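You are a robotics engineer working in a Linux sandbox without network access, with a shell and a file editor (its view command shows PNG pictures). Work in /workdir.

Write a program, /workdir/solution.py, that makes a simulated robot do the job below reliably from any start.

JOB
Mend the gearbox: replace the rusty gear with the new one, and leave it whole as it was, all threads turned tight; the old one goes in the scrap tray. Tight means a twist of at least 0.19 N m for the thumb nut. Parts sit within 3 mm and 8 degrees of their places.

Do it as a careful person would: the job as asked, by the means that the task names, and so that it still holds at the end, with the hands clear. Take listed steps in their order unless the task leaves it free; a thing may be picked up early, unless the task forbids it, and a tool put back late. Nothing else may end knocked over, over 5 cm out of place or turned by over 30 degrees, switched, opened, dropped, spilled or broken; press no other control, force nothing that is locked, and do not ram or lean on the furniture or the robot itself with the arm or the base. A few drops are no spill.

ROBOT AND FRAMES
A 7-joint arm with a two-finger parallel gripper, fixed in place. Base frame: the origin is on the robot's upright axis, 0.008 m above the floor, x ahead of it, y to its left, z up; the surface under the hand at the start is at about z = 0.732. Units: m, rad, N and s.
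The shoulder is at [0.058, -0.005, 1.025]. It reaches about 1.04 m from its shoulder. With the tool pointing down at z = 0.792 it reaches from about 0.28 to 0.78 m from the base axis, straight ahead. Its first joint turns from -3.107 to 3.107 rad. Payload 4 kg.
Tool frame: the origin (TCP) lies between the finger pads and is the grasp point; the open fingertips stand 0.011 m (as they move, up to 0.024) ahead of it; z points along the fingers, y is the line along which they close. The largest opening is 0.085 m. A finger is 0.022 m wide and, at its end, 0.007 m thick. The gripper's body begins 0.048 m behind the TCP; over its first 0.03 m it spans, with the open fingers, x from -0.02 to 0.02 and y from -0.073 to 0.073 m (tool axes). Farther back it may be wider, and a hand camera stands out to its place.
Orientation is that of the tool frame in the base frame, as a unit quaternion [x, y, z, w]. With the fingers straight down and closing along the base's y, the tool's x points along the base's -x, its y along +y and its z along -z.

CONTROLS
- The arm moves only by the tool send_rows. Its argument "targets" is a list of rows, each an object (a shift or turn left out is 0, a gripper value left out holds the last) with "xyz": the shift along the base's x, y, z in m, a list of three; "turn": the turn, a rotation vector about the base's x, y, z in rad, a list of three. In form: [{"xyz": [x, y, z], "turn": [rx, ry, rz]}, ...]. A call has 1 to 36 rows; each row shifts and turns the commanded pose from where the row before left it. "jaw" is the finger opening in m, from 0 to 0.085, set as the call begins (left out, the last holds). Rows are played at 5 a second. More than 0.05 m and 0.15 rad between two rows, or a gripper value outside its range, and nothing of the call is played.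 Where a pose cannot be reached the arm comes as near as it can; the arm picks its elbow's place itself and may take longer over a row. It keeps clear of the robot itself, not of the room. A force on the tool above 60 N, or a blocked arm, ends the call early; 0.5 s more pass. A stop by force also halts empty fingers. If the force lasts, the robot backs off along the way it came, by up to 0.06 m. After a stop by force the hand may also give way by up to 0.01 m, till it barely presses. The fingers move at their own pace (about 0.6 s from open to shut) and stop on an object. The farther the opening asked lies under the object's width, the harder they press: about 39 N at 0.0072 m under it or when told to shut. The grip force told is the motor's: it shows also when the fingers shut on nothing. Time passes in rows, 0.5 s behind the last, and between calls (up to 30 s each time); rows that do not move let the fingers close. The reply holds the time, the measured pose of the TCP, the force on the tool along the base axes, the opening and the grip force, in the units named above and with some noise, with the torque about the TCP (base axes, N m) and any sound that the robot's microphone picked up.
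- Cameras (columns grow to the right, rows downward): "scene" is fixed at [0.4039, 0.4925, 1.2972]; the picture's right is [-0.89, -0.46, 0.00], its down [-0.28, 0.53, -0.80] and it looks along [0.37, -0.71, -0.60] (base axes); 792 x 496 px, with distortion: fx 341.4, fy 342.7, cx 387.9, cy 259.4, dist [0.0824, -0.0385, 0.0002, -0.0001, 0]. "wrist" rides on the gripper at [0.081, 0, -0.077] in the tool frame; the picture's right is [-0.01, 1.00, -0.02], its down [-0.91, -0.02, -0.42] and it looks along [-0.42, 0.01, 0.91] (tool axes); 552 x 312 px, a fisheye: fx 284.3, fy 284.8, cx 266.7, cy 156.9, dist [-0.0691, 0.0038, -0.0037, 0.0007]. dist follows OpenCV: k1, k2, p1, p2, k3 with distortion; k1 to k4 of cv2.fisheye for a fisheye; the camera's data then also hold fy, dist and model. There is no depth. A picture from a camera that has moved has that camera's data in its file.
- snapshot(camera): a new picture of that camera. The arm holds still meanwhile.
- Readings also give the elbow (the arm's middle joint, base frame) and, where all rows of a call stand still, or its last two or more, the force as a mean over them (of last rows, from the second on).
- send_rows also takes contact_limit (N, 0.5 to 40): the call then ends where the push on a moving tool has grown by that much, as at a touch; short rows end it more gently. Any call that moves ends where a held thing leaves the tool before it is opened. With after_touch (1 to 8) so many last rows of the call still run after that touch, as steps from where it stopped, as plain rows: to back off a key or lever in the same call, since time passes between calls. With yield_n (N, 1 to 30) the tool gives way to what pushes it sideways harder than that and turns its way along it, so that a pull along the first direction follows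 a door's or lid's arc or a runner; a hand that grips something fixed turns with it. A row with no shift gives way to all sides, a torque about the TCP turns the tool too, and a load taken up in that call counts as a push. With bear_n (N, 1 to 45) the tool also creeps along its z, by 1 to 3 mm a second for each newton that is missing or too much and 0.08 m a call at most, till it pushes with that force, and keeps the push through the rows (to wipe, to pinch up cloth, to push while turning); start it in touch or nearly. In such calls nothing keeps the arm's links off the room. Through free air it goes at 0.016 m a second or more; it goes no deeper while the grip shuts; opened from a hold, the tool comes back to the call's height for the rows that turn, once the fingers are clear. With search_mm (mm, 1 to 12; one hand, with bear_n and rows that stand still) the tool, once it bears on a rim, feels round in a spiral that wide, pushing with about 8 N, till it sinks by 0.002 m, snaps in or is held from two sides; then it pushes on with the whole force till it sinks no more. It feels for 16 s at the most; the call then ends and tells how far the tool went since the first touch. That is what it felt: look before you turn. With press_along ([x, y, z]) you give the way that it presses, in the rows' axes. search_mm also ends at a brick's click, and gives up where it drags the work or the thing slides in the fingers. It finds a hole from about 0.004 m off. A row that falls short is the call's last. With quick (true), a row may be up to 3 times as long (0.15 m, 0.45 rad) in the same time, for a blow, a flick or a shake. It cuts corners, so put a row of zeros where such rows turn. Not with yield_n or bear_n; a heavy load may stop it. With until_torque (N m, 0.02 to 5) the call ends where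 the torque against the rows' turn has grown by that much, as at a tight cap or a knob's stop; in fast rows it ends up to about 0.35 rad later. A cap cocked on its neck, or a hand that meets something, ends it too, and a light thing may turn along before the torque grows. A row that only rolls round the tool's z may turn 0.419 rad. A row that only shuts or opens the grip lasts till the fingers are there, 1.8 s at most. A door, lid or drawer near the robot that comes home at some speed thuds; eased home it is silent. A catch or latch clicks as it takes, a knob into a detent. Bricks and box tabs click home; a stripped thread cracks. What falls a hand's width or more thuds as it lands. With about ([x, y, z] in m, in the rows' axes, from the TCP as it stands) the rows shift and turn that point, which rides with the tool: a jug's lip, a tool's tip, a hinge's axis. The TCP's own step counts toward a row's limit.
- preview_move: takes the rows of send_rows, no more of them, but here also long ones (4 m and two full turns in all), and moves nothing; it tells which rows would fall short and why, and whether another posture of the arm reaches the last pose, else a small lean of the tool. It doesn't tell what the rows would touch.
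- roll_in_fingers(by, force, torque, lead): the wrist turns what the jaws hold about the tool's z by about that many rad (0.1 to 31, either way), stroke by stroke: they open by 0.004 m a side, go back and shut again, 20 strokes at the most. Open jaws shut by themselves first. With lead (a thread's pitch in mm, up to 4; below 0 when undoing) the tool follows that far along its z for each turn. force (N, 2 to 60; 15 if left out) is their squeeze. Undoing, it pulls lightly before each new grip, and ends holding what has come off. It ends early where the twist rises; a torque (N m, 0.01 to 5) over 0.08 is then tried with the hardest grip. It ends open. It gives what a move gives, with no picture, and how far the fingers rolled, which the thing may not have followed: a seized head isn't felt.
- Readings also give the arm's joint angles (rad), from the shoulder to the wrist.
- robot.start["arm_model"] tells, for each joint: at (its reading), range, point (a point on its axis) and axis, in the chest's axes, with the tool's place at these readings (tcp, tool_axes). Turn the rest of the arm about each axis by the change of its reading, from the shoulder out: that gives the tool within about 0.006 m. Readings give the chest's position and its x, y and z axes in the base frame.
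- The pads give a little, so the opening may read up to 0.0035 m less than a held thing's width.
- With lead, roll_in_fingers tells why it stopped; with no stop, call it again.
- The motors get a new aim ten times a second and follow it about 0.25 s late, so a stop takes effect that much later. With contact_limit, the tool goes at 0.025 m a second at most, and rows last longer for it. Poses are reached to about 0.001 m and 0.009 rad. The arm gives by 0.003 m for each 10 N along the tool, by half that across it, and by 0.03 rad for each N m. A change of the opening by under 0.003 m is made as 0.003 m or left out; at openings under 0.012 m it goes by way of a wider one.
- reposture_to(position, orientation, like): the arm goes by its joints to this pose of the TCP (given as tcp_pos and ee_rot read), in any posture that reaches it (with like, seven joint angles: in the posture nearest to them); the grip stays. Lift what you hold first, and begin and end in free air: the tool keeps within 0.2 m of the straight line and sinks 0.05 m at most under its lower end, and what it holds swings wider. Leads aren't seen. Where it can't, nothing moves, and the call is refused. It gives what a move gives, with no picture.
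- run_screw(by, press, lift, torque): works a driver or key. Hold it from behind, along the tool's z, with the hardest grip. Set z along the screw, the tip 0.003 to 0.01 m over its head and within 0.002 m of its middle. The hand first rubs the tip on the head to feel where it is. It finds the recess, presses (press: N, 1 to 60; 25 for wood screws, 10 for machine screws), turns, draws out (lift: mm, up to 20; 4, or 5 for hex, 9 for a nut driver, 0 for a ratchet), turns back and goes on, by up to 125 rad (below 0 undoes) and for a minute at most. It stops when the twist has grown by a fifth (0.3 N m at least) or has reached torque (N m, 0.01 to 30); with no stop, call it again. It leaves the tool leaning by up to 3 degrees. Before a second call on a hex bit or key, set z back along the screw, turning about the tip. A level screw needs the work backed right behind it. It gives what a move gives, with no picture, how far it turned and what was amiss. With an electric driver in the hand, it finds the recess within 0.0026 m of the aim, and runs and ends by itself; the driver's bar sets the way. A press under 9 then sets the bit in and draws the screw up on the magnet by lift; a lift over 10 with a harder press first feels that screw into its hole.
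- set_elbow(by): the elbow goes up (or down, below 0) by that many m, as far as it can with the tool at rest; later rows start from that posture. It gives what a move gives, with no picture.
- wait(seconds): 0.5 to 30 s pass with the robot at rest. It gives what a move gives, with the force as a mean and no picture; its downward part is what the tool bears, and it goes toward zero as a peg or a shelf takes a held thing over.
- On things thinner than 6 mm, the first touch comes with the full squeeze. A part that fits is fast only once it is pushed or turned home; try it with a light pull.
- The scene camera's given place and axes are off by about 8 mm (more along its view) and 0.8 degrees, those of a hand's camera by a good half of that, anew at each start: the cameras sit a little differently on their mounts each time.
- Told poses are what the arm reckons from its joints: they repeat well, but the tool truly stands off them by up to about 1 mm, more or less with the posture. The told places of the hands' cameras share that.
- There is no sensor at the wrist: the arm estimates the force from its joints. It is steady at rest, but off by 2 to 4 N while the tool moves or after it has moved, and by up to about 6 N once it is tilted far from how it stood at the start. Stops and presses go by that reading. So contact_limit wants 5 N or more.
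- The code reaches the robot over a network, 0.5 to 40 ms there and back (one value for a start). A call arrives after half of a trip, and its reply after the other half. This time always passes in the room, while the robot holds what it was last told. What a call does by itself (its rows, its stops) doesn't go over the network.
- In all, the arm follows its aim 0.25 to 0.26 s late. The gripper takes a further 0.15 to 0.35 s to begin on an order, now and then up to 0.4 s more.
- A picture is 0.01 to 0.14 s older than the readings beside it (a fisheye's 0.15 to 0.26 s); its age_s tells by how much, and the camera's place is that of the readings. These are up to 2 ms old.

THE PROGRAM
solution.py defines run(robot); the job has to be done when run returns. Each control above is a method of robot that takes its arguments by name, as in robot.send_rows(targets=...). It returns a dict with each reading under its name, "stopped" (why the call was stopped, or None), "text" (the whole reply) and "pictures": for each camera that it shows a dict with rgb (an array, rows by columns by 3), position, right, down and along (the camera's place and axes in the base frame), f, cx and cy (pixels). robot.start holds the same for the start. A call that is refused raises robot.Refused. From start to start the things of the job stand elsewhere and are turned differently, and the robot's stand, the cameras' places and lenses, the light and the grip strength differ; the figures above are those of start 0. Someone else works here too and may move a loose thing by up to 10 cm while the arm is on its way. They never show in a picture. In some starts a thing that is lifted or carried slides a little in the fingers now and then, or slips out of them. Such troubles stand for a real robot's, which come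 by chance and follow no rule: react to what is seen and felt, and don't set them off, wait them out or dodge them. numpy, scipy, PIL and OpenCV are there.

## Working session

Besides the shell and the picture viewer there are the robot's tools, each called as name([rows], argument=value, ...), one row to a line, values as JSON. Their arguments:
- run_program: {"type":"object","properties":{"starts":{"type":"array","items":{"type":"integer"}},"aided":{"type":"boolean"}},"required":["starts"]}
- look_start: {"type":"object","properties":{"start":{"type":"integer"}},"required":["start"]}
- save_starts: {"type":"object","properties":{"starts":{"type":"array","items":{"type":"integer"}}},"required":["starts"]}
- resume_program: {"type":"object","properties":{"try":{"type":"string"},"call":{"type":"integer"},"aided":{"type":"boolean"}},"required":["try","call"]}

Start 0 reads:
t: 0.0
tcp_pos: [0.4615, -0.2864, 1.0799]
ee_rot: [0.0, 1.0, 0.0, 0.0]
contact_force: [0.1, 0.0, -0.1]
wrist_torque: [0.01, 0.02, -0.01]
grip_width: 0.0851
grasp_force: 0.1
joint angles: [-0.33, 0.457, 0.503, 1.196, -0.215, 1.539, -2.346]
elbow: [0.237, -0.067, 1.4013]
chest position: [-0.0002, -0.0, 1.0248]
chest axes: [[1.0, 0.0003, 0.0], [-0.0003, 1.0, 0.0], [0.0, 0.0, 1.0]]
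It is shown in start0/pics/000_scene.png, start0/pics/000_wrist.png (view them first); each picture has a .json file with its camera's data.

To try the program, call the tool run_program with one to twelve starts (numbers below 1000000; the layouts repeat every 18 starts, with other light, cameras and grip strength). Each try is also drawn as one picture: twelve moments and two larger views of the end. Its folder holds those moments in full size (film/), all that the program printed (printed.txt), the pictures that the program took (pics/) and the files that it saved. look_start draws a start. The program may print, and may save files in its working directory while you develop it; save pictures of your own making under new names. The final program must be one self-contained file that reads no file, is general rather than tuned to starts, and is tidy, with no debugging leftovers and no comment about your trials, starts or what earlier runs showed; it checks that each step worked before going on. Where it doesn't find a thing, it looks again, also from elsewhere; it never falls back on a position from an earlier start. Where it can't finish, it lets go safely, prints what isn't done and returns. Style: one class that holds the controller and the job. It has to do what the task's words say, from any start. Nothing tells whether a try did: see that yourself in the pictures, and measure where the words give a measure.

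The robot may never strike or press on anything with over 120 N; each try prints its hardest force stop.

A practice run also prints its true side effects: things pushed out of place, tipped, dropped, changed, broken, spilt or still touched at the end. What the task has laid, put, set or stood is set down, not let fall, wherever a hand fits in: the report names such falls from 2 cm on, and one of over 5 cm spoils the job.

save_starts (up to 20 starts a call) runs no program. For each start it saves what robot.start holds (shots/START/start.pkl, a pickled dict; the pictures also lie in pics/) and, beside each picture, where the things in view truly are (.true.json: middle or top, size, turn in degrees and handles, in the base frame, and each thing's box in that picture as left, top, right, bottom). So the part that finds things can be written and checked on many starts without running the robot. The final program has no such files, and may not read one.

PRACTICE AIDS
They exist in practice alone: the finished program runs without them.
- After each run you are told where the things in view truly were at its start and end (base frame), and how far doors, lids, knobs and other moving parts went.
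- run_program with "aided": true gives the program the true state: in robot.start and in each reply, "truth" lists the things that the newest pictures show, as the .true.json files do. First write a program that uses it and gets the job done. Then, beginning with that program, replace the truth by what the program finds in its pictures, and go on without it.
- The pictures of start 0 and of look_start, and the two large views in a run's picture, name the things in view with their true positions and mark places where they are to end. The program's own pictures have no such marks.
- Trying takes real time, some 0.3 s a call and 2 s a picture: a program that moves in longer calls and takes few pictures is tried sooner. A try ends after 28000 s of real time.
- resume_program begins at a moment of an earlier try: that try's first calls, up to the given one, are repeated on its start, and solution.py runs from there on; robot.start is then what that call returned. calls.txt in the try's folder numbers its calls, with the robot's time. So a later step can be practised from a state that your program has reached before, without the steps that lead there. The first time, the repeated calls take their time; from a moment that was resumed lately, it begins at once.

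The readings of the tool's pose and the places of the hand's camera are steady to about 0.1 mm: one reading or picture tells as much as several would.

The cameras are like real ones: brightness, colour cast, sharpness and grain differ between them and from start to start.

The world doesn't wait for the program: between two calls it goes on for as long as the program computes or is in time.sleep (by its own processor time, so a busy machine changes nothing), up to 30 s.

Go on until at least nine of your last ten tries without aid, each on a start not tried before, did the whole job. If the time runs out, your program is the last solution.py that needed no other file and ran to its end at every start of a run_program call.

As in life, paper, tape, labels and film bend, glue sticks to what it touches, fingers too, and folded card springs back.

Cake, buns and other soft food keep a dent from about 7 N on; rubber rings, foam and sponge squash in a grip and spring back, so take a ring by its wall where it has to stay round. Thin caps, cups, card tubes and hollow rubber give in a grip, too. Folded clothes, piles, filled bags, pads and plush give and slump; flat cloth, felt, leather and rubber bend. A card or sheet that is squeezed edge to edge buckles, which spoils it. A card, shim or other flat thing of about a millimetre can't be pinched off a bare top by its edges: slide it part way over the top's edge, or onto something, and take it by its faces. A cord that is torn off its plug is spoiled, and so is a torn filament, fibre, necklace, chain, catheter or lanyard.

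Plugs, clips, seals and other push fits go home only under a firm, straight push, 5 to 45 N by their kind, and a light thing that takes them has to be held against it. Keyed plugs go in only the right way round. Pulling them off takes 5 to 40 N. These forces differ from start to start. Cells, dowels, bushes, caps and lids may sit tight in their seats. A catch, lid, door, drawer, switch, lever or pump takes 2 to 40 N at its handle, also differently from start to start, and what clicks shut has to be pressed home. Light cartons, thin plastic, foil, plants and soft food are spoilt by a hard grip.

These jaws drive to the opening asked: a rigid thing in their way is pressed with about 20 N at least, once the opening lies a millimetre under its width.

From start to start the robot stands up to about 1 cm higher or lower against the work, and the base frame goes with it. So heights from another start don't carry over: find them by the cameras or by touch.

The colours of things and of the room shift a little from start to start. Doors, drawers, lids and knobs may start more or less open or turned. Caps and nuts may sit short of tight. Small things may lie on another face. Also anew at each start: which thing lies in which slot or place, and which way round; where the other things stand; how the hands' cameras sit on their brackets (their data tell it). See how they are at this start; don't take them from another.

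```bash
cd /workdir; ls -laR . | head -50; cat start0/pics/*.json; nproc; python3 -c "import cv2, numpy, scipy; print(cv2.__version__, numpy.__version__, scipy.__version__)"
```

```text
.:
total 16
drwxr-xr-x  4 agent agent 4096 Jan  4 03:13 .
drwxr-xr-x 22 root  root  4096 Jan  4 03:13 ..
drwxr-xr-x  2 agent agent 4096 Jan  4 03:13 pics
drwxr-xr-x  3 agent agent 4096 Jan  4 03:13 start0

./pics:
total 8
drwxr-xr-x 2 agent agent 4096 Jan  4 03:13 .
drwxr-xr-x 4 agent agent 4096 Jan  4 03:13 ..

./start0:
total 12
drwxr-xr-x 3 agent agent 4096 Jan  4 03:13 .
drwxr-xr-x 4 agent agent 4096 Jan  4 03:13 ..
drwxr-xr-x 2 agent agent 4096 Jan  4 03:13 pics

./start0/pics:
total 928
drwxr-xr-x 2 agent agent   4096 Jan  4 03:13 .
drwxr-xr-x 3 agent agent   4096 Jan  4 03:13 ..
-rw-r--r-- 1 agent agent    278 Jan  1  1970 000_scene.json
-rw-r--r-- 1 agent agent 663197 Jan  1  1970 000_scene.png
-rw-r--r-- 1 agent agent    273 Jan  1  1970 000_wrist.json
-rw-r--r-- 1 agent agent 266599 Jan  1  1970 000_wrist.png
{"position": [0.4039, 0.4925, 1.2972], "right": [-0.8872, -0.4614, 0.0], "down": [-0.2767, 0.5321, -0.8002], "along": [0.3692, -0.7099, -0.5998], "f": 341.4, "cx": 387.9, "cy": 259.4, "fy": 342.7, "dist": [0.0824, -0.0385, 0.0002, -0.0001, 0], "model": "radial", "age_s": 0.038}{"position": [0.3812, -0.2849, 1.1559], "right": [0.0143, 0.9997, 0.0215], "down": [0.9073, -0.022, 0.42], "along": [0.4204, 0.0135, -0.9073], "f": 284.3, "cx": 266.7, "cy": 156.9, "fy": 284.8, "dist": [-0.0691, 0.0038, -0.0037, 0.0007], "model": "fisheye", "age_s": 0.184}2
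4.12.0 2.3.5 1.16.1
```

View /workdir/start0/pics/000_scene.png

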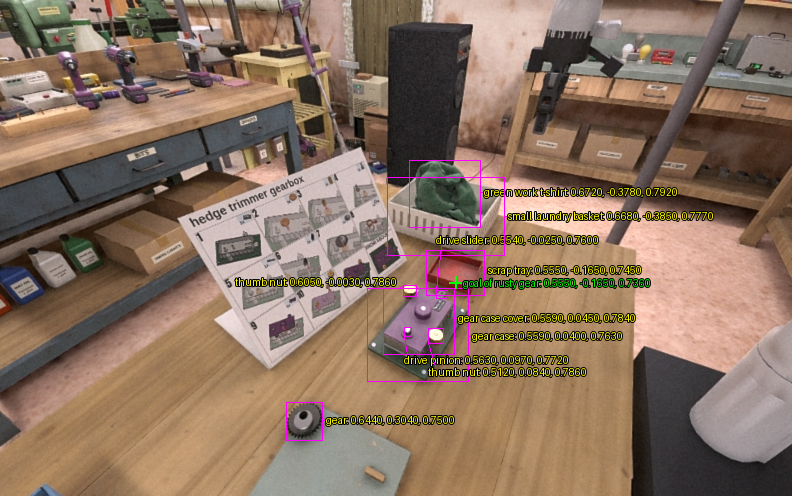

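View /workdir/start0/pics/000_wrist.png

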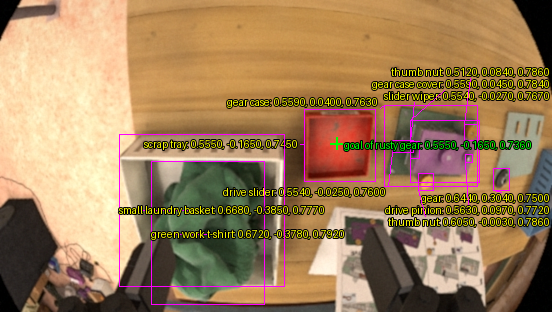

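save_starts(starts=[0,1,2,3,4,5,6,7,8,9,10,11,12,13,14,15,16,17])

```text
shots/0: start.pkl, pics/000_scene.true.json, pics/000_wrist.true.json
shots/1: start.pkl, pics/000_scene.true.json, pics/000_wrist.true.json
shots/2: start.pkl, pics/000_scene.true.json, pics/000_wrist.true.json
shots/3: start.pkl, pics/000_scene.true.json, pics/000_wrist.true.json
shots/4: start.pkl, pics/000_scene.true.json, pics/000_wrist.true.json
shots/5: start.pkl, pics/000_scene.true.json, pics/000_wrist.true.json
shots/6: start.pkl, pics/000_scene.true.json, pics/000_wrist.true.json
shots/7: start.pkl, pics/000_scene.true.json, pics/000_wrist.true.json
shots/8: start.pkl, pics/000_scene.true.json, pics/000_wrist.true.json
shots/9: start.pkl, pics/000_scene.true.json, pics/000_wrist.true.json
shots/10: start.pkl, pics/000_scene.true.json, pics/000_wrist.true.json
shots/11: start.pkl, pics/000_scene.true.json, pics/000_wrist.true.json
shots/12: start.pkl, pics/000_scene.true.json, pics/000_wrist.true.json
shots/13: start.pkl, pics/000_scene.true.json, pics/000_wrist.true.json
shots/14: start.pkl, pics/000_scene.true.json, pics/000_wrist.true.json
shots/15: start.pkl, pics/000_scene.true.json, pics/000_wrist.true.json
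shots/16: start.pkl, pics/000_scene.true.json, pics/000_wrist.true.json
shots/17: start.pkl, pics/000_scene.true.json, pics/000_wrist.true.json
```

look_start(start=1)

```text
t: 0.0
tcp_pos: [0.4099, -0.2078, 1.0949]
ee_rot: [0.0, 1.0, 0.0, 0.0]
contact_force: [0.0, 0.0, 0.0]
wrist_torque: [-0.01, 0.01, 0.0]
grip_width: 0.0853
grasp_force: 0.1
joint angles: [-0.084, 0.241, 0.6, 1.457, -0.136, 1.485, -2.457]
elbow: [0.1631, -0.0149, 1.432]
chest position: [-0.0001, 0.0, 1.0248]
chest axes: [[1.0, -0.0002, 0.0], [0.0002, 1.0, 0.0], [0.0, 0.0, 1.0]]
pictures: runs/002_start1/pics/000_scene.png, runs/002_start1/pics/000_wrist.png
```

```bash
cd /workdir; ls -R shots/0 runs; cat shots/0/pics/000_scene.true.json; echo; cat shots/0/pics/000_wrist.true.json; python3 -c "
import pickle
d=pickle.load(open('shots/0/start.pkl','rb'))
for k,v in d.items():
    if k=='pictures':
        for c,p in v.items():
            print(c,{kk:(vv if kk!='rgb' else vv.shape) for kk,vv in p.items()})
    else: print(k,v)
"
```

```text
runs:
002_start1

runs/002_start1:
pics

runs/002_start1/pics:
000_scene.json
000_scene.png
000_wrist.json
000_wrist.png

shots/0:
pics
start.pkl

shots/0/pics:
000_scene.json
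000_scene.png
000_scene.true.json
000_wrist.json
000_wrist.png
000_wrist.true.json
{"time_s": 0.0, "things": [{"name": "gear case", "centre": [0.559, 0.04, 0.763], "size": [0.2, 0.13, 0.061], "yaw": -94.0, "tilt": 0, "foot_top_z": [0.732, 0.793], "box": [367, 288, 468, 381]}, {"name": "gear", "centre": [0.644, 0.304, 0.75], "size": [0.055, 0.056, 0.018], "yaw": 126.0, "tilt": 0, "foot_top_z": [0.741, 0.759], "box": [286, 402, 322, 440]}, {"name": "drive pinion", "centre": [0.563, 0.097, 0.772], "size": [0.024, 0.024, 0.041], "yaw": -94.0, "tilt": 0, "foot_top_z": [0.751, 0.792], "box": [404, 327, 411, 336]}, {"name": "drive slider", "centre": [0.554, -0.025, 0.76], "size": [0.086, 0.016, 0.022], "yaw": -94.0, "tilt": 0, "foot_top_z": [0.748, 0.771], "box": [436, 290, 447, 298]}, {"name": "slider wiper", "centre": [0.554, -0.027, 0.767], "size": [0.01, 0.024, 0.014], "yaw": -94.0, "tilt": 0, "foot_top_z": [0.759, 0.774]}, {"name": "gear case cover", "centre": [0.559, 0.045, 0.784], "size": [0.148, 0.122, 0.019], "yaw": -94.0, "tilt": 0, "foot_top_z": [0.774, 0.793], "box": [383, 288, 454, 354]}, {"name": "thumb nut", "centre": [0.512, 0.084, 0.786], "size": [0.026, 0.026, 0.015], "yaw": -94.0, "tilt": 0, "foot_top_z": [0.778, 0.793], "box": [428, 328, 443, 343]}, {"name": "thumb nut", "centre": [0.605, -0.003, 0.786], "size": [0.026, 0.026, 0.015], "yaw": -94.0, "tilt": 0, "foot_top_z": [0.778, 0.793], "box": [403, 285, 416, 296]}, {"name": "scrap tray", "top": [0.555, -0.165, 0.736], "size": [0.1, 0.1], "yaw": -88.0}, {"name": "green work t-shirt", "centre": [0.672, -0.378, 0.792], "corners": [[0.76, -0.434, 0.807], [0.767, -0.306, 0.774], [0.571, -0.302, 0.739], [0.567, -0.417, 0.747]], "top_z": 0.907, "own_corners": [[0.709, -0.295, 0.739], [0.69, -0.335, 0.739], [0.63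, -0.302, 0.755], [0.647, -0.297, 0.739]], "lies_open": 0.1, "neck": [0.664, -0.396, 0.834], "box": [409, 160, 480, 227]}, {"name": "scrap tray", "centre": [0.555, -0.165, 0.745], "size": [0.11, 0.11, 0.025], "yaw": -88.0, "tilt": 0, "foot_top_z": [0.732, 0.757], "box": [426, 250, 484, 295]}, {"name": "small laundry basket", "centre": [0.668, -0.385, 0.777], "size": [0.24, 0.265, 0.09], "yaw": -92.0, "tilt": 0, "foot_top_z": [0.732, 0.822], "box": [387, 177, 504, 255]}]}
{"time_s": 0.0, "things": [{"name": "gear case", "centre": [0.559, 0.04, 0.763], "size": [0.2, 0.13, 0.061], "yaw": -94.0, "tilt": 0, "foot_top_z": [0.732, 0.793], "box": [384, 105, 477, 186]}, {"name": "gear", "centre": [0.644, 0.304, 0.75], "size": [0.055, 0.056, 0.018], "yaw": 126.0, "tilt": 0, "foot_top_z": [0.741, 0.759], "box": [493, 168, 509, 190]}, {"name": "drive pinion", "centre": [0.563, 0.097, 0.772], "size": [0.024, 0.024, 0.041], "yaw": -94.0, "tilt": 0, "foot_top_z": [0.751, 0.792], "box": [465, 154, 472, 162]}, {"name": "drive slider", "centre": [0.554, -0.025, 0.76], "size": [0.086, 0.016, 0.022], "yaw": -94.0, "tilt": 0, "foot_top_z": [0.748, 0.771], "box": [392, 140, 413, 152]}, {"name": "slider wiper", "centre": [0.554, -0.027, 0.767], "size": [0.01, 0.024, 0.014], "yaw": -94.0, "tilt": 0, "foot_top_z": [0.759, 0.774], "box": [410, 141, 419, 158]}, {"name": "gear case cover", "centre": [0.559, 0.045, 0.784], "size": [0.148, 0.122, 0.019], "yaw": -94.0, "tilt": 0, "foot_top_z": [0.774, 0.793], "box": [410, 120, 479, 182]}, {"name": "thumb nut", "centre": [0.512, 0.084, 0.786], "size": [0.026, 0.026, 0.015], "yaw": -94.0, "tilt": 0, "foot_top_z": [0.778, 0.793], "box": [464, 124, 477, 140]}, {"name": "thumb nut", "centre": [0.605, -0.003, 0.786], "size": [0.026, 0.026, 0.015], "yaw": -94.0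, "tilt": 0, "foot_top_z": [0.778, 0.793], "box": [418, 173, 433, 190]}, {"name": "scrap tray", "top": [0.555, -0.165, 0.736], "size": [0.1, 0.1], "yaw": -88.0}, {"name": "green work t-shirt", "centre": [0.672, -0.378, 0.792], "corners": [[0.76, -0.434, 0.807], [0.767, -0.306, 0.774], [0.571, -0.302, 0.739], [0.567, -0.417, 0.747]], "top_z": 0.907, "own_corners": [[0.709, -0.295, 0.739], [0.69, -0.335, 0.739], [0.63, -0.302, 0.755], [0.647, -0.297, 0.739]], "lies_open": 0.1, "neck": [0.664, -0.396, 0.834], "box": [151, 161, 264, 304]}, {"name": "scrap tray", "centre": [0.555, -0.165, 0.745], "size": [0.11, 0.11, 0.025], "yaw": -88.0, "tilt": 0, "foot_top_z": [0.732, 0.757], "box": [304, 109, 375, 181]}, {"name": "small laundry basket", "centre": [0.668, -0.385, 0.777], "size": [0.24, 0.265, 0.09], "yaw": -92.0, "tilt": 0, "foot_top_z": [0.732, 0.822], "box": [119, 134, 284, 286]}]}stopped None
text t: 0.0
tcp_pos: [0.4615, -0.2864, 1.0799]
ee_rot: [0.0, 1.0, 0.0, 0.0]
contact_force: [0.1, 0.0, -0.1]
wrist_torque: [0.01, 0.02, -0.01]
grip_width: 0.0851
grasp_force: 0.1
joint angles: [-0.33, 0.457, 0.503, 1.196, -0.215, 1.539, -2.346]
elbow: [0.237, -0.067, 1.4013]
chest position: [-0.0002, -0.0, 1.0248]
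chest axes: [[1.0, 0.0003, 0.0], [-0.0003, 1.0, 0.0], [0.0, 0.0, 1.0]]
t 0.0
tcp_pos [0.4615, -0.2864, 1.0799]
ee_rot [0.0, 1.0, 0.0, 0.0]
contact_force [0.1, 0.0, -0.1]
wrist_torque [0.01, 0.02, -0.01]
grip_width 0.0851
grasp_force 0.1
joint angles [-0.33, 0.457, 0.503, 1.196, -0.215, 1.539, -2.346]
elbow [0.237, -0.067, 1.4013]
chest position [-0.0002, -0.0, 1.0248]
chest axes [[1.0, 0.0003, 0.0], [-0.0003, 1.0, 0.0], [0.0, 0.0, 1.0]]
scene {'position': array([0.4039, 0.4925, 1.2972]), 'right': array([-0.8872, -0.4614,  0.    ]), 'down': array([-0.2767,  0.5321, -0.8002]), 'along': array([ 0.3692, -0.7099, -0.5998]), 'f': 341.4, 'cx': 387.9, 'cy': 259.4, 'fy': 342.7, 'dist': array([ 0.0824, -0.0385,  0.0002, -0.0001,  0.    ]), 'model': 'radial', 'age_s': 0.038, 'rgb': (496, 792, 3)}
wrist {'position': array([ 0.3812, -0.2849,  1.1559]), 'right': array([0.0143, 0.9997, 0.0215]), 'down': array([ 0.9073, -0.022 ,  0.42  ]), 'along': array([ 0.4204,  0.0135, -0.9073]), 'f': 284.3, 'cx': 266.7, 'cy': 156.9, 'fy': 284.8, 'dist': array([-0.0691,  0.0038, -0.0037,  0.0007]), 'model': 'fisheye', 'age_s': 0.184, 'rgb': (312, 552, 3)}
arm_model {'at': [-0.32934, 0.45797, 0.50335, 1.19538, -0.21537, 1.53903, -2.34642], 'range': [[-3.05433, 3.05433], [-2.19911, 2.19911], [-3.05433, 3.05433], [0.03491, 2.53073], [-3.05433, 3.05433], [-2.04204, 2.04204], [-3.05433, 3.05433]], 'point': [[0.06, 0.0, -0.1284], [0.0583, -0.0051, 0.0], [0.1442, -0.0412, 0.1887], [0.2366, -0.0669, 0.376], [0.3869, -0.2112, 0.3682], [0.4612, -0.2867, 0.3648], [0.4614, -0.2866, 0.1974]], 'axis': [[0.0, 0.0, 1.0], [0.3235, 0.9462, 0.0], [-0.4183, 0.143, -0.897], [0.6928, 0.6889, -0.2133], [-0.6999, 0.7136, 0.0313], [0.7139, 0.7002, 0.0004], [-0.0006, 0.0001, 1.0]], 'slides': [False, False, False, False, False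, False, False], 'tcp': [0.4615, -0.2866, 0.0553], 'tool_axes': [[-1.0, 0.0, -0.0006], [0.0, 1.0, -0.0001], [0.0006, -0.0001, -1.0]]}
```

View /workdir/runs/002_start1/pics/000_scene.png

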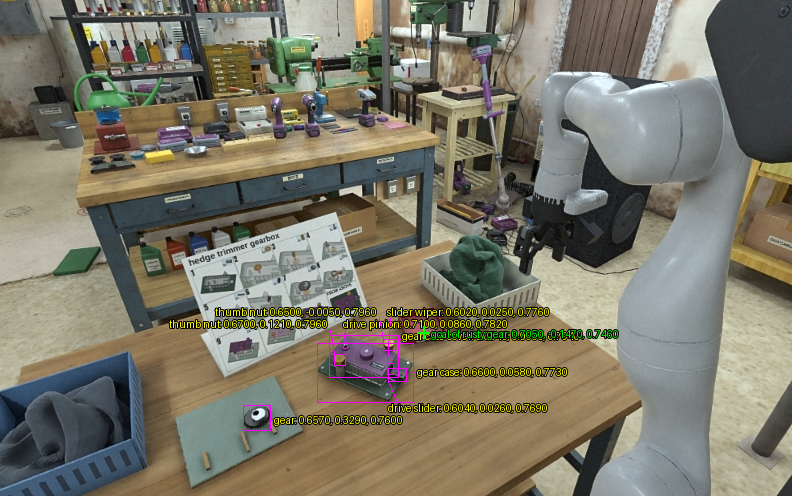

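```bash
cd /workdir; python3 -c "
import json,pickle
for s in range(18):
    d=pickle.load(open(f'shots/{s}/start.pkl','rb'))
    print('---',s,d['tcp_pos'],d['ee_rot'],'scene',d['pictures']['scene']['position'],d['pictures']['scene']['f'],d['pictures']['scene']['rgb'].shape,d['pictures']['wrist']['f'],d['pictures']['wrist']['rgb'].shape, d['pictures']['wrist']['model'])
    seen=set()
    for c in ['scene','wrist']:
        t=json.load(open(f'shots/{s}/pics/000_{c}.true.json'))
        for th in t['things']:
            key=(th['name'],str(th.get('centre')))
            if key in seen or 'centre' not in th: continue
            seen.add(key)
            if th['name'] in ('slider wiper','drive slider','gear case cover') or 'shirt' in th['name']: continue
            print('  ',th['name'],th['centre'],th.get('size'),th.get('yaw'),th.get('tilt'),th.get('foot_top_z'))
"
python3 -c "
from PIL import Image
for k in range(3):
    W=Image.new('RGB',(792*2,496*3))
    for i in range(6):
        im=Image.open(f'/workdir/shots/{k*6+i}/pics/000_scene.png')
        W.paste(im,((i%2)*792,(i//2)*496))
    W.save(f'/workdir/pics/m{k}.png')
"
```

```text
--- 0 [0.4615, -0.2864, 1.0799] [0.0, 1.0, 0.0, 0.0] scene [0.4039 0.4925 1.2972] 341.4 (496, 792, 3) 284.3 (312, 552, 3) fisheye
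   gear case [0.559, 0.04, 0.763] [0.2, 0.13, 0.061] -94.0 0 [0.732, 0.793]
   gear [0.644, 0.304, 0.75] [0.055, 0.056, 0.018] 126.0 0 [0.741, 0.759]
   drive pinion [0.563, 0.097, 0.772] [0.024, 0.024, 0.041] -94.0 0 [0.751, 0.792]
   thumb nut [0.512, 0.084, 0.786] [0.026, 0.026, 0.015] -94.0 0 [0.778, 0.793]
   thumb nut [0.605, -0.003, 0.786] [0.026, 0.026, 0.015] -94.0 0 [0.778, 0.793]
   scrap tray [0.555, -0.165, 0.745] [0.11, 0.11, 0.025] -88.0 0 [0.732, 0.757]
   small laundry basket [0.668, -0.385, 0.777] [0.24, 0.265, 0.09] -92.0 0 [0.732, 0.822]
--- 1 [0.4099, -0.2078, 1.0949] [0.0, 1.0, 0.0, 0.0] scene [-0.0457  0.4279  1.5605] 433.8 (496, 792, 3) 287.0 (312, 552, 3) fisheye
   gear case [0.66, 0.058, 0.773] [0.2, 0.13, 0.061] -150.0 0 [0.742, 0.803]
   gear [0.657, 0.329, 0.76] [0.055, 0.056, 0.018] -141.0 0 [0.751, 0.769]
   drive pinion [0.71, 0.086, 0.782] [0.024, 0.024, 0.041] -150.0 0 [0.761, 0.802]
   thumb nut [0.67, 0.121, 0.796] [0.026, 0.026, 0.015] -150.0 0 [0.788, 0.803]
   thumb nut [0.65, -0.005, 0.796] [0.026, 0.026, 0.015] -150.0 0 [0.788, 0.803]
--- 2 [0.4821, -0.0462, 1.0269] [0.0, 1.0, 0.001, 0.0] scene [0.0897 0.4724 1.6928] 406.7 (496, 792, 3) 278.8 (312, 552, 3) fisheye
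   gear case [0.694, 0.112, 0.762] [0.2, 0.13, 0.061] -61.0 0 [0.732, 0.793]
   gear [0.738, 0.36, 0.75] [0.055, 0.056, 0.018] 97.0 0 [0.741, 0.759]
   drive pinion [0.667, 0.162, 0.771] [0.024, 0.024, 0.041] -61.0 0 [0.751, 0.792]
   thumb nut [0.631, 0.123, 0.785] [0.026, 0.026, 0.015] -61.0 0 [0.778, 0.793]
   thumb nut [0.757, 0.101, 0.785] [0.026, 0.026, 0.015] -61.0 0 [0.778, 0.793]
--- 3 [0.4354, 0.2035, 1.0908] [0.001, 1.0, 0.0, 0.0] scene [-0.1405  0.8334  1.4712] 630.6 (496, 792, 3) 313.7 (312, 552, 3) fisheye
   gear case [0.706, 0.119, 0.768] [0.2, 0.13, 0.061] -54.0 0 [0.738, 0.799]
   gear [0.665, 0.309, 0.756] [0.055, 0.056, 0.018] 149.0 0 [0.747, 0.765]
   drive pinion [0.673, 0.165, 0.777] [0.024, 0.024, 0.041] -54.0 0 [0.757, 0.798]
   thumb nut [0.642, 0.123, 0.791] [0.026, 0.026, 0.015] -54.0 0 [0.784, 0.799]
   thumb nut [0.77, 0.116, 0.791] [0.026, 0.026, 0.015] -54.0 0 [0.784, 0.799]
--- 4 [0.528, -0.1282, 0.9997] [0.0, 1.0, 0.0, 0.0] scene [-0.016   0.9094  1.4082] 495.8 (496, 792, 3) 319.7 (312, 552, 3) fisheye
   gear case [0.471, 0.311, 0.772] [0.2, 0.13, 0.061] -70.0 0 [0.741, 0.802]
   gear [0.52, 0.527, 0.759] [0.055, 0.056, 0.018] 170.0 0 [0.75, 0.768]
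   drive pinion [0.452, 0.365, 0.781] [0.024, 0.024, 0.041] -70.0 0 [0.76, 0.801]
   thumb nut [0.41, 0.332, 0.795] [0.026, 0.026, 0.015] -70.0 0 [0.787, 0.802]
   thumb nut [0.532, 0.291, 0.795] [0.026, 0.026, 0.015] -70.0 0 [0.787, 0.802]
   scrap tray [0.636, 0.024, 0.754] [0.11, 0.11, 0.025] -90.0 0 [0.741, 0.766]
   small laundry basket [0.745, -0.194, 0.786] [0.24, 0.265, 0.09] -85.0 0 [0.741, 0.831]
--- 5 [0.2706, 0.3388, 1.0451] [0.001, 1.0, 0.001, 0.0] scene [0.0682 0.8321 1.6941] 407.0 (496, 792, 3) 278.1 (312, 552, 3) fisheye
   gear case [0.629, 0.26, 0.772] [0.2, 0.13, 0.061] -50.0 0 [0.742, 0.803]
   gear [0.685, 0.55, 0.76] [0.055, 0.056, 0.018] -46.0 0 [0.751, 0.769]
   drive pinion [0.593, 0.304, 0.781] [0.024, 0.024, 0.041] -50.0 0 [0.761, 0.802]
   thumb nut [0.565, 0.259, 0.795] [0.026, 0.026, 0.015] -50.0 0 [0.788, 0.803]
   thumb nut [0.693, 0.262, 0.795] [0.026, 0.026, 0.015] -50.0 0 [0.788, 0.803]
--- 6 [0.4121, 0.1355, 1.0006] [0.001, 1.0, 0.0, 0.0] scene [-0.2196  0.7754  1.295 ] 672.3 (496, 792, 3) 309.2 (312, 552, 3) fisheye
   gear case [0.666, 0.039, 0.777] [0.2, 0.13, 0.061] -85.0 0 [0.746, 0.807]
   gear [0.727, 0.242, 0.764] [0.055, 0.056, 0.018] 175.0 0 [0.755, 0.773]
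   drive pinion [0.66, 0.096, 0.786] [0.024, 0.024, 0.041] -85.0 0 [0.765, 0.806]
   thumb nut [0.612, 0.074, 0.8] [0.026, 0.026, 0.015] -85.0 0 [0.792, 0.807]
   thumb nut [0.719, 0.004, 0.8] [0.026, 0.026, 0.015] -85.0 0 [0.792, 0.807]
--- 7 [0.4717, -0.1308, 1.0431] [-0.001, 1.0, -0.001, 0.0] scene [0.0567 0.498  1.4695] 379.9 (496, 792, 3) 308.2 (312, 552, 3) fisheye
   gear case [0.61, -0.047, 0.777] [0.2, 0.13, 0.061] -88.0 0 [0.746, 0.807]
   gear [0.79, 0.196, 0.755] [0.055, 0.056, 0.018] 145.0 0 [0.746, 0.764]
   drive pinion [0.609, 0.009, 0.786] [0.024, 0.024, 0.041] -88.0 0 [0.765, 0.806]
   thumb nut [0.559, -0.009, 0.8] [0.026, 0.026, 0.015] -88.0 0 [0.792, 0.807]
   thumb nut [0.662, -0.086, 0.8] [0.026, 0.026, 0.015] -88.0 0 [0.792, 0.807]
   scrap tray [0.686, -0.253, 0.759] [0.11, 0.11, 0.025] -125.0 0 [0.746, 0.771]
--- 8 [0.4015, 0.2242, 1.088] [-0.001, 1.0, 0.0, 0.0] scene [0.2747 0.7303 1.4103] 494.0 (496, 792, 3) 276.1 (312, 552, 3) fisheye
   gear case [0.66, 0.015, 0.771] [0.2, 0.13, 0.061] -137.0 0 [0.741, 0.802]
   gear [0.794, 0.255, 0.759] [0.055, 0.056, 0.018] 37.0 0 [0.75, 0.768]
   drive pinion [0.702, 0.054, 0.78] [0.024, 0.024, 0.041] -137.0 0 [0.76, 0.801]
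   thumb nut [0.655, 0.079, 0.794] [0.026, 0.026, 0.015] -137.0 0 [0.787, 0.802]
   thumb nut [0.665, -0.049, 0.794] [0.026, 0.026, 0.015] -137.0 0 [0.787, 0.802]
--- 9 [0.3637, -0.3093, 1.0389] [0.0, 1.0, 0.0, 0.0] scene [-0.1335  0.495   1.3319] 607.2 (496, 792, 3) 283.4 (312, 552, 3) fisheye
   gear case [0.603, 0.049, 0.766] [0.2, 0.13, 0.061] -36.0 0 [0.736, 0.797]
   gear [0.696, 0.294, 0.754] [0.055, 0.056, 0.018] -52.0 0 [0.745, 0.763]
   drive pinion [0.557, 0.083, 0.775] [0.024, 0.024, 0.041] -36.0 0 [0.755, 0.796]
   thumb nut [0.541, 0.033, 0.789] [0.026, 0.026, 0.015] -36.0 0 [0.782, 0.797]
   thumb nut [0.665, 0.066, 0.789] [0.026, 0.026, 0.015] -36.0 0 [0.782, 0.797]
   scrap tray [0.645, -0.203, 0.748] [0.11, 0.11, 0.025] -82.0 0 [0.736, 0.761]
--- 10 [0.2831, 0.3624, 1.066] [0.0, 1.0, 0.0, 0.0] scene [0.1259 0.6192 1.78  ] 374.6 (496, 792, 3) 303.0 (312, 552, 3) fisheye
   gear case [0.554, 0.098, 0.77] [0.2, 0.13, 0.061] -91.0 0 [0.739, 0.8]
   gear [0.593, 0.32, 0.757] [0.055, 0.056, 0.018] 92.0 0 [0.748, 0.766]
   drive pinion [0.555, 0.155, 0.779] [0.024, 0.024, 0.041] -91.0 0 [0.758, 0.799]
   thumb nut [0.505, 0.139, 0.793] [0.026, 0.026, 0.015] -91.0 0 [0.785, 0.8]
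   thumb nut [0.603, 0.057, 0.793] [0.026, 0.026, 0.015] -91.0 0 [0.785, 0.8]
   gear board [0.589, 0.411, 0.748] [0.22, 0.18, 0.017] -84.0 0 [0.739, 0.756]
--- 11 [0.4348, 0.1122, 1.0485] [-0.002, 1.0, 0.001, -0.002] scene [0.4258 0.8923 1.3264] 508.1 (496, 792, 3) 305.5 (312, 552, 3) fisheye
   gear case [0.679, 0.107, 0.769] [0.2, 0.13, 0.061] -104.0 0 [0.739, 0.8]
   gear [0.739, 0.332, 0.757] [0.055, 0.056, 0.018] 54.0 0 [0.748, 0.766]
   drive pinion [0.693, 0.162, 0.778] [0.024, 0.024, 0.041] -104.0 0 [0.758, 0.799]
   thumb nut [0.64, 0.158, 0.792] [0.026, 0.026, 0.015] -104.0 0 [0.785, 0.8]
   thumb nut [0.718, 0.057, 0.792] [0.026, 0.026, 0.015] -104.0 0 [0.785, 0.8]
--- 12 [0.4561, -0.0614, 1.0758] [0.001, 1.0, 0.0, 0.001] scene [-0.4539  1.9505  1.6474] 692.7 (496, 792, 3) 275.1 (312, 552, 3) fisheye
   gear case [0.669, 0.258, 0.763] [0.2, 0.13, 0.061] -144.0 0 [0.732, 0.793]
   gear [0.703, 0.494, 0.75] [0.055, 0.056, 0.018] -126.0 0 [0.741, 0.759]
   drive pinion [0.715, 0.292, 0.772] [0.024, 0.024, 0.041] -144.0 0 [0.751, 0.792]
   thumb nut [0.672, 0.322, 0.786] [0.026, 0.026, 0.015] -144.0 0 [0.778, 0.793]
   thumb nut [0.666, 0.194, 0.786] [0.026, 0.026, 0.015] -144.0 0 [0.778, 0.793]
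--- 13 [0.4553, -0.2777, 1.0657] [0.0, 1.0, 0.0, 0.0] scene [0.4594 1.6717 2.0604] 602.3 (496, 792, 3) 302.1 (312, 552, 3) fisheye
   gear case [0.575, 0.135, 0.776] [0.2, 0.13, 0.061] -132.0 0 [0.745, 0.806]
   gear [0.73, 0.437, 0.763] [0.055, 0.056, 0.018] 157.0 0 [0.754, 0.772]
   drive pinion [0.613, 0.177, 0.785] [0.024, 0.024, 0.041] -132.0 0 [0.764, 0.805]
   thumb nut [0.565, 0.198, 0.799] [0.026, 0.026, 0.015] -132.0 0 [0.791, 0.806]
   thumb nut [0.586, 0.072, 0.799] [0.026, 0.026, 0.015] -132.0 0 [0.791, 0.806]
   scrap tray [0.707, -0.13, 0.758] [0.11, 0.11, 0.025] -103.0 0 [0.745, 0.77]
   small laundry basket [0.757, -0.365, 0.79] [0.24, 0.265, 0.09] -97.0 0 [0.745, 0.835]
--- 14 [0.2945, 0.3526, 1.0897] [-0.001, 1.0, 0.0, -0.001] scene [ 0.4015 -0.4916  1.4659] 331.0 (496, 792, 3) 303.3 (312, 552, 3) fisheye
   gear case [0.54, 0.076, 0.771] [0.2, 0.13, 0.061] -155.0 0 [0.741, 0.802]
   gear [0.696, 0.326, 0.759] [0.055, 0.056, 0.018] 111.0 0 [0.75, 0.768]
   drive pinion [0.592, 0.1, 0.78] [0.024, 0.024, 0.041] -155.0 0 [0.76, 0.801]
   thumb nut [0.556, 0.138, 0.794] [0.026, 0.026, 0.015] -155.0 0 [0.787, 0.802]
   thumb nut [0.525, 0.014, 0.794] [0.026, 0.026, 0.015] -155.0 0 [0.787, 0.802]
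--- 15 [0.4185, -0.2309, 1.0882] [-0.002, 1.0, 0.0, -0.001] scene [-0.1135  0.9135  1.4188] 692.7 (496, 792, 3) 295.8 (312, 552, 3) fisheye
   gear case [0.626, 0.031, 0.766] [0.2, 0.13, 0.061] -107.0 0 [0.736, 0.797]
   gear [0.812, 0.276, 0.754] [0.055, 0.056, 0.018] 117.0 0 [0.745, 0.763]
   drive pinion [0.643, 0.085, 0.775] [0.024, 0.024, 0.041] -107.0 0 [0.755, 0.796]
   thumb nut [0.59, 0.083, 0.789] [0.026, 0.026, 0.015] -107.0 0 [0.782, 0.797]
   thumb nut [0.663, -0.022, 0.789] [0.026, 0.026, 0.015] -107.0 0 [0.782, 0.797]
--- 16 [0.3233, 0.2857, 1.0203] [0.0, 1.0, 0.0, 0.0] scene [0.0258 0.842  2.2065] 527.4 (496, 792, 3) 293.9 (312, 552, 3) fisheye
   gear case [0.685, 0.185, 0.767] [0.2, 0.13, 0.061] -100.0 0 [0.736, 0.797]
   gear [0.706, 0.469, 0.75] [0.055, 0.056, 0.018] -147.0 11 [0.735, 0.765]
   drive pinion [0.695, 0.24, 0.776] [0.024, 0.024, 0.041] -100.0 0 [0.755, 0.796]
   thumb nut [0.643, 0.232, 0.79] [0.026, 0.026, 0.015] -100.0 0 [0.782, 0.797]
   thumb nut [0.728, 0.137, 0.79] [0.026, 0.026, 0.015] -100.0 0 [0.782, 0.797]
   gear board [0.594, 0.452, 0.745] [0.22, 0.18, 0.017] -68.0 0 [0.736, 0.753]
--- 17 [0.3956, -0.2495, 1.1009] [0.001, 1.0, 0.0, -0.001] scene [-0.1035  0.8645  1.6014] 600.9 (496, 792, 3) 277.6 (312, 552, 3) fisheye
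   gear case [0.69, 0.044, 0.779] [0.2, 0.13, 0.061] -48.0 0 [0.748, 0.809]
   gear [0.755, 0.297, 0.766] [0.055, 0.056, 0.018] 152.0 0 [0.757, 0.775]
   drive pinion [0.651, 0.085, 0.788] [0.024, 0.024, 0.041] -48.0 0 [0.767, 0.808]
   thumb nut [0.626, 0.039, 0.802] [0.026, 0.026, 0.015] -48.0 0 [0.794, 0.809]
   thumb nut [0.754, 0.048, 0.802] [0.026, 0.026, 0.015] -48.0 0 [0.794, 0.809]
```

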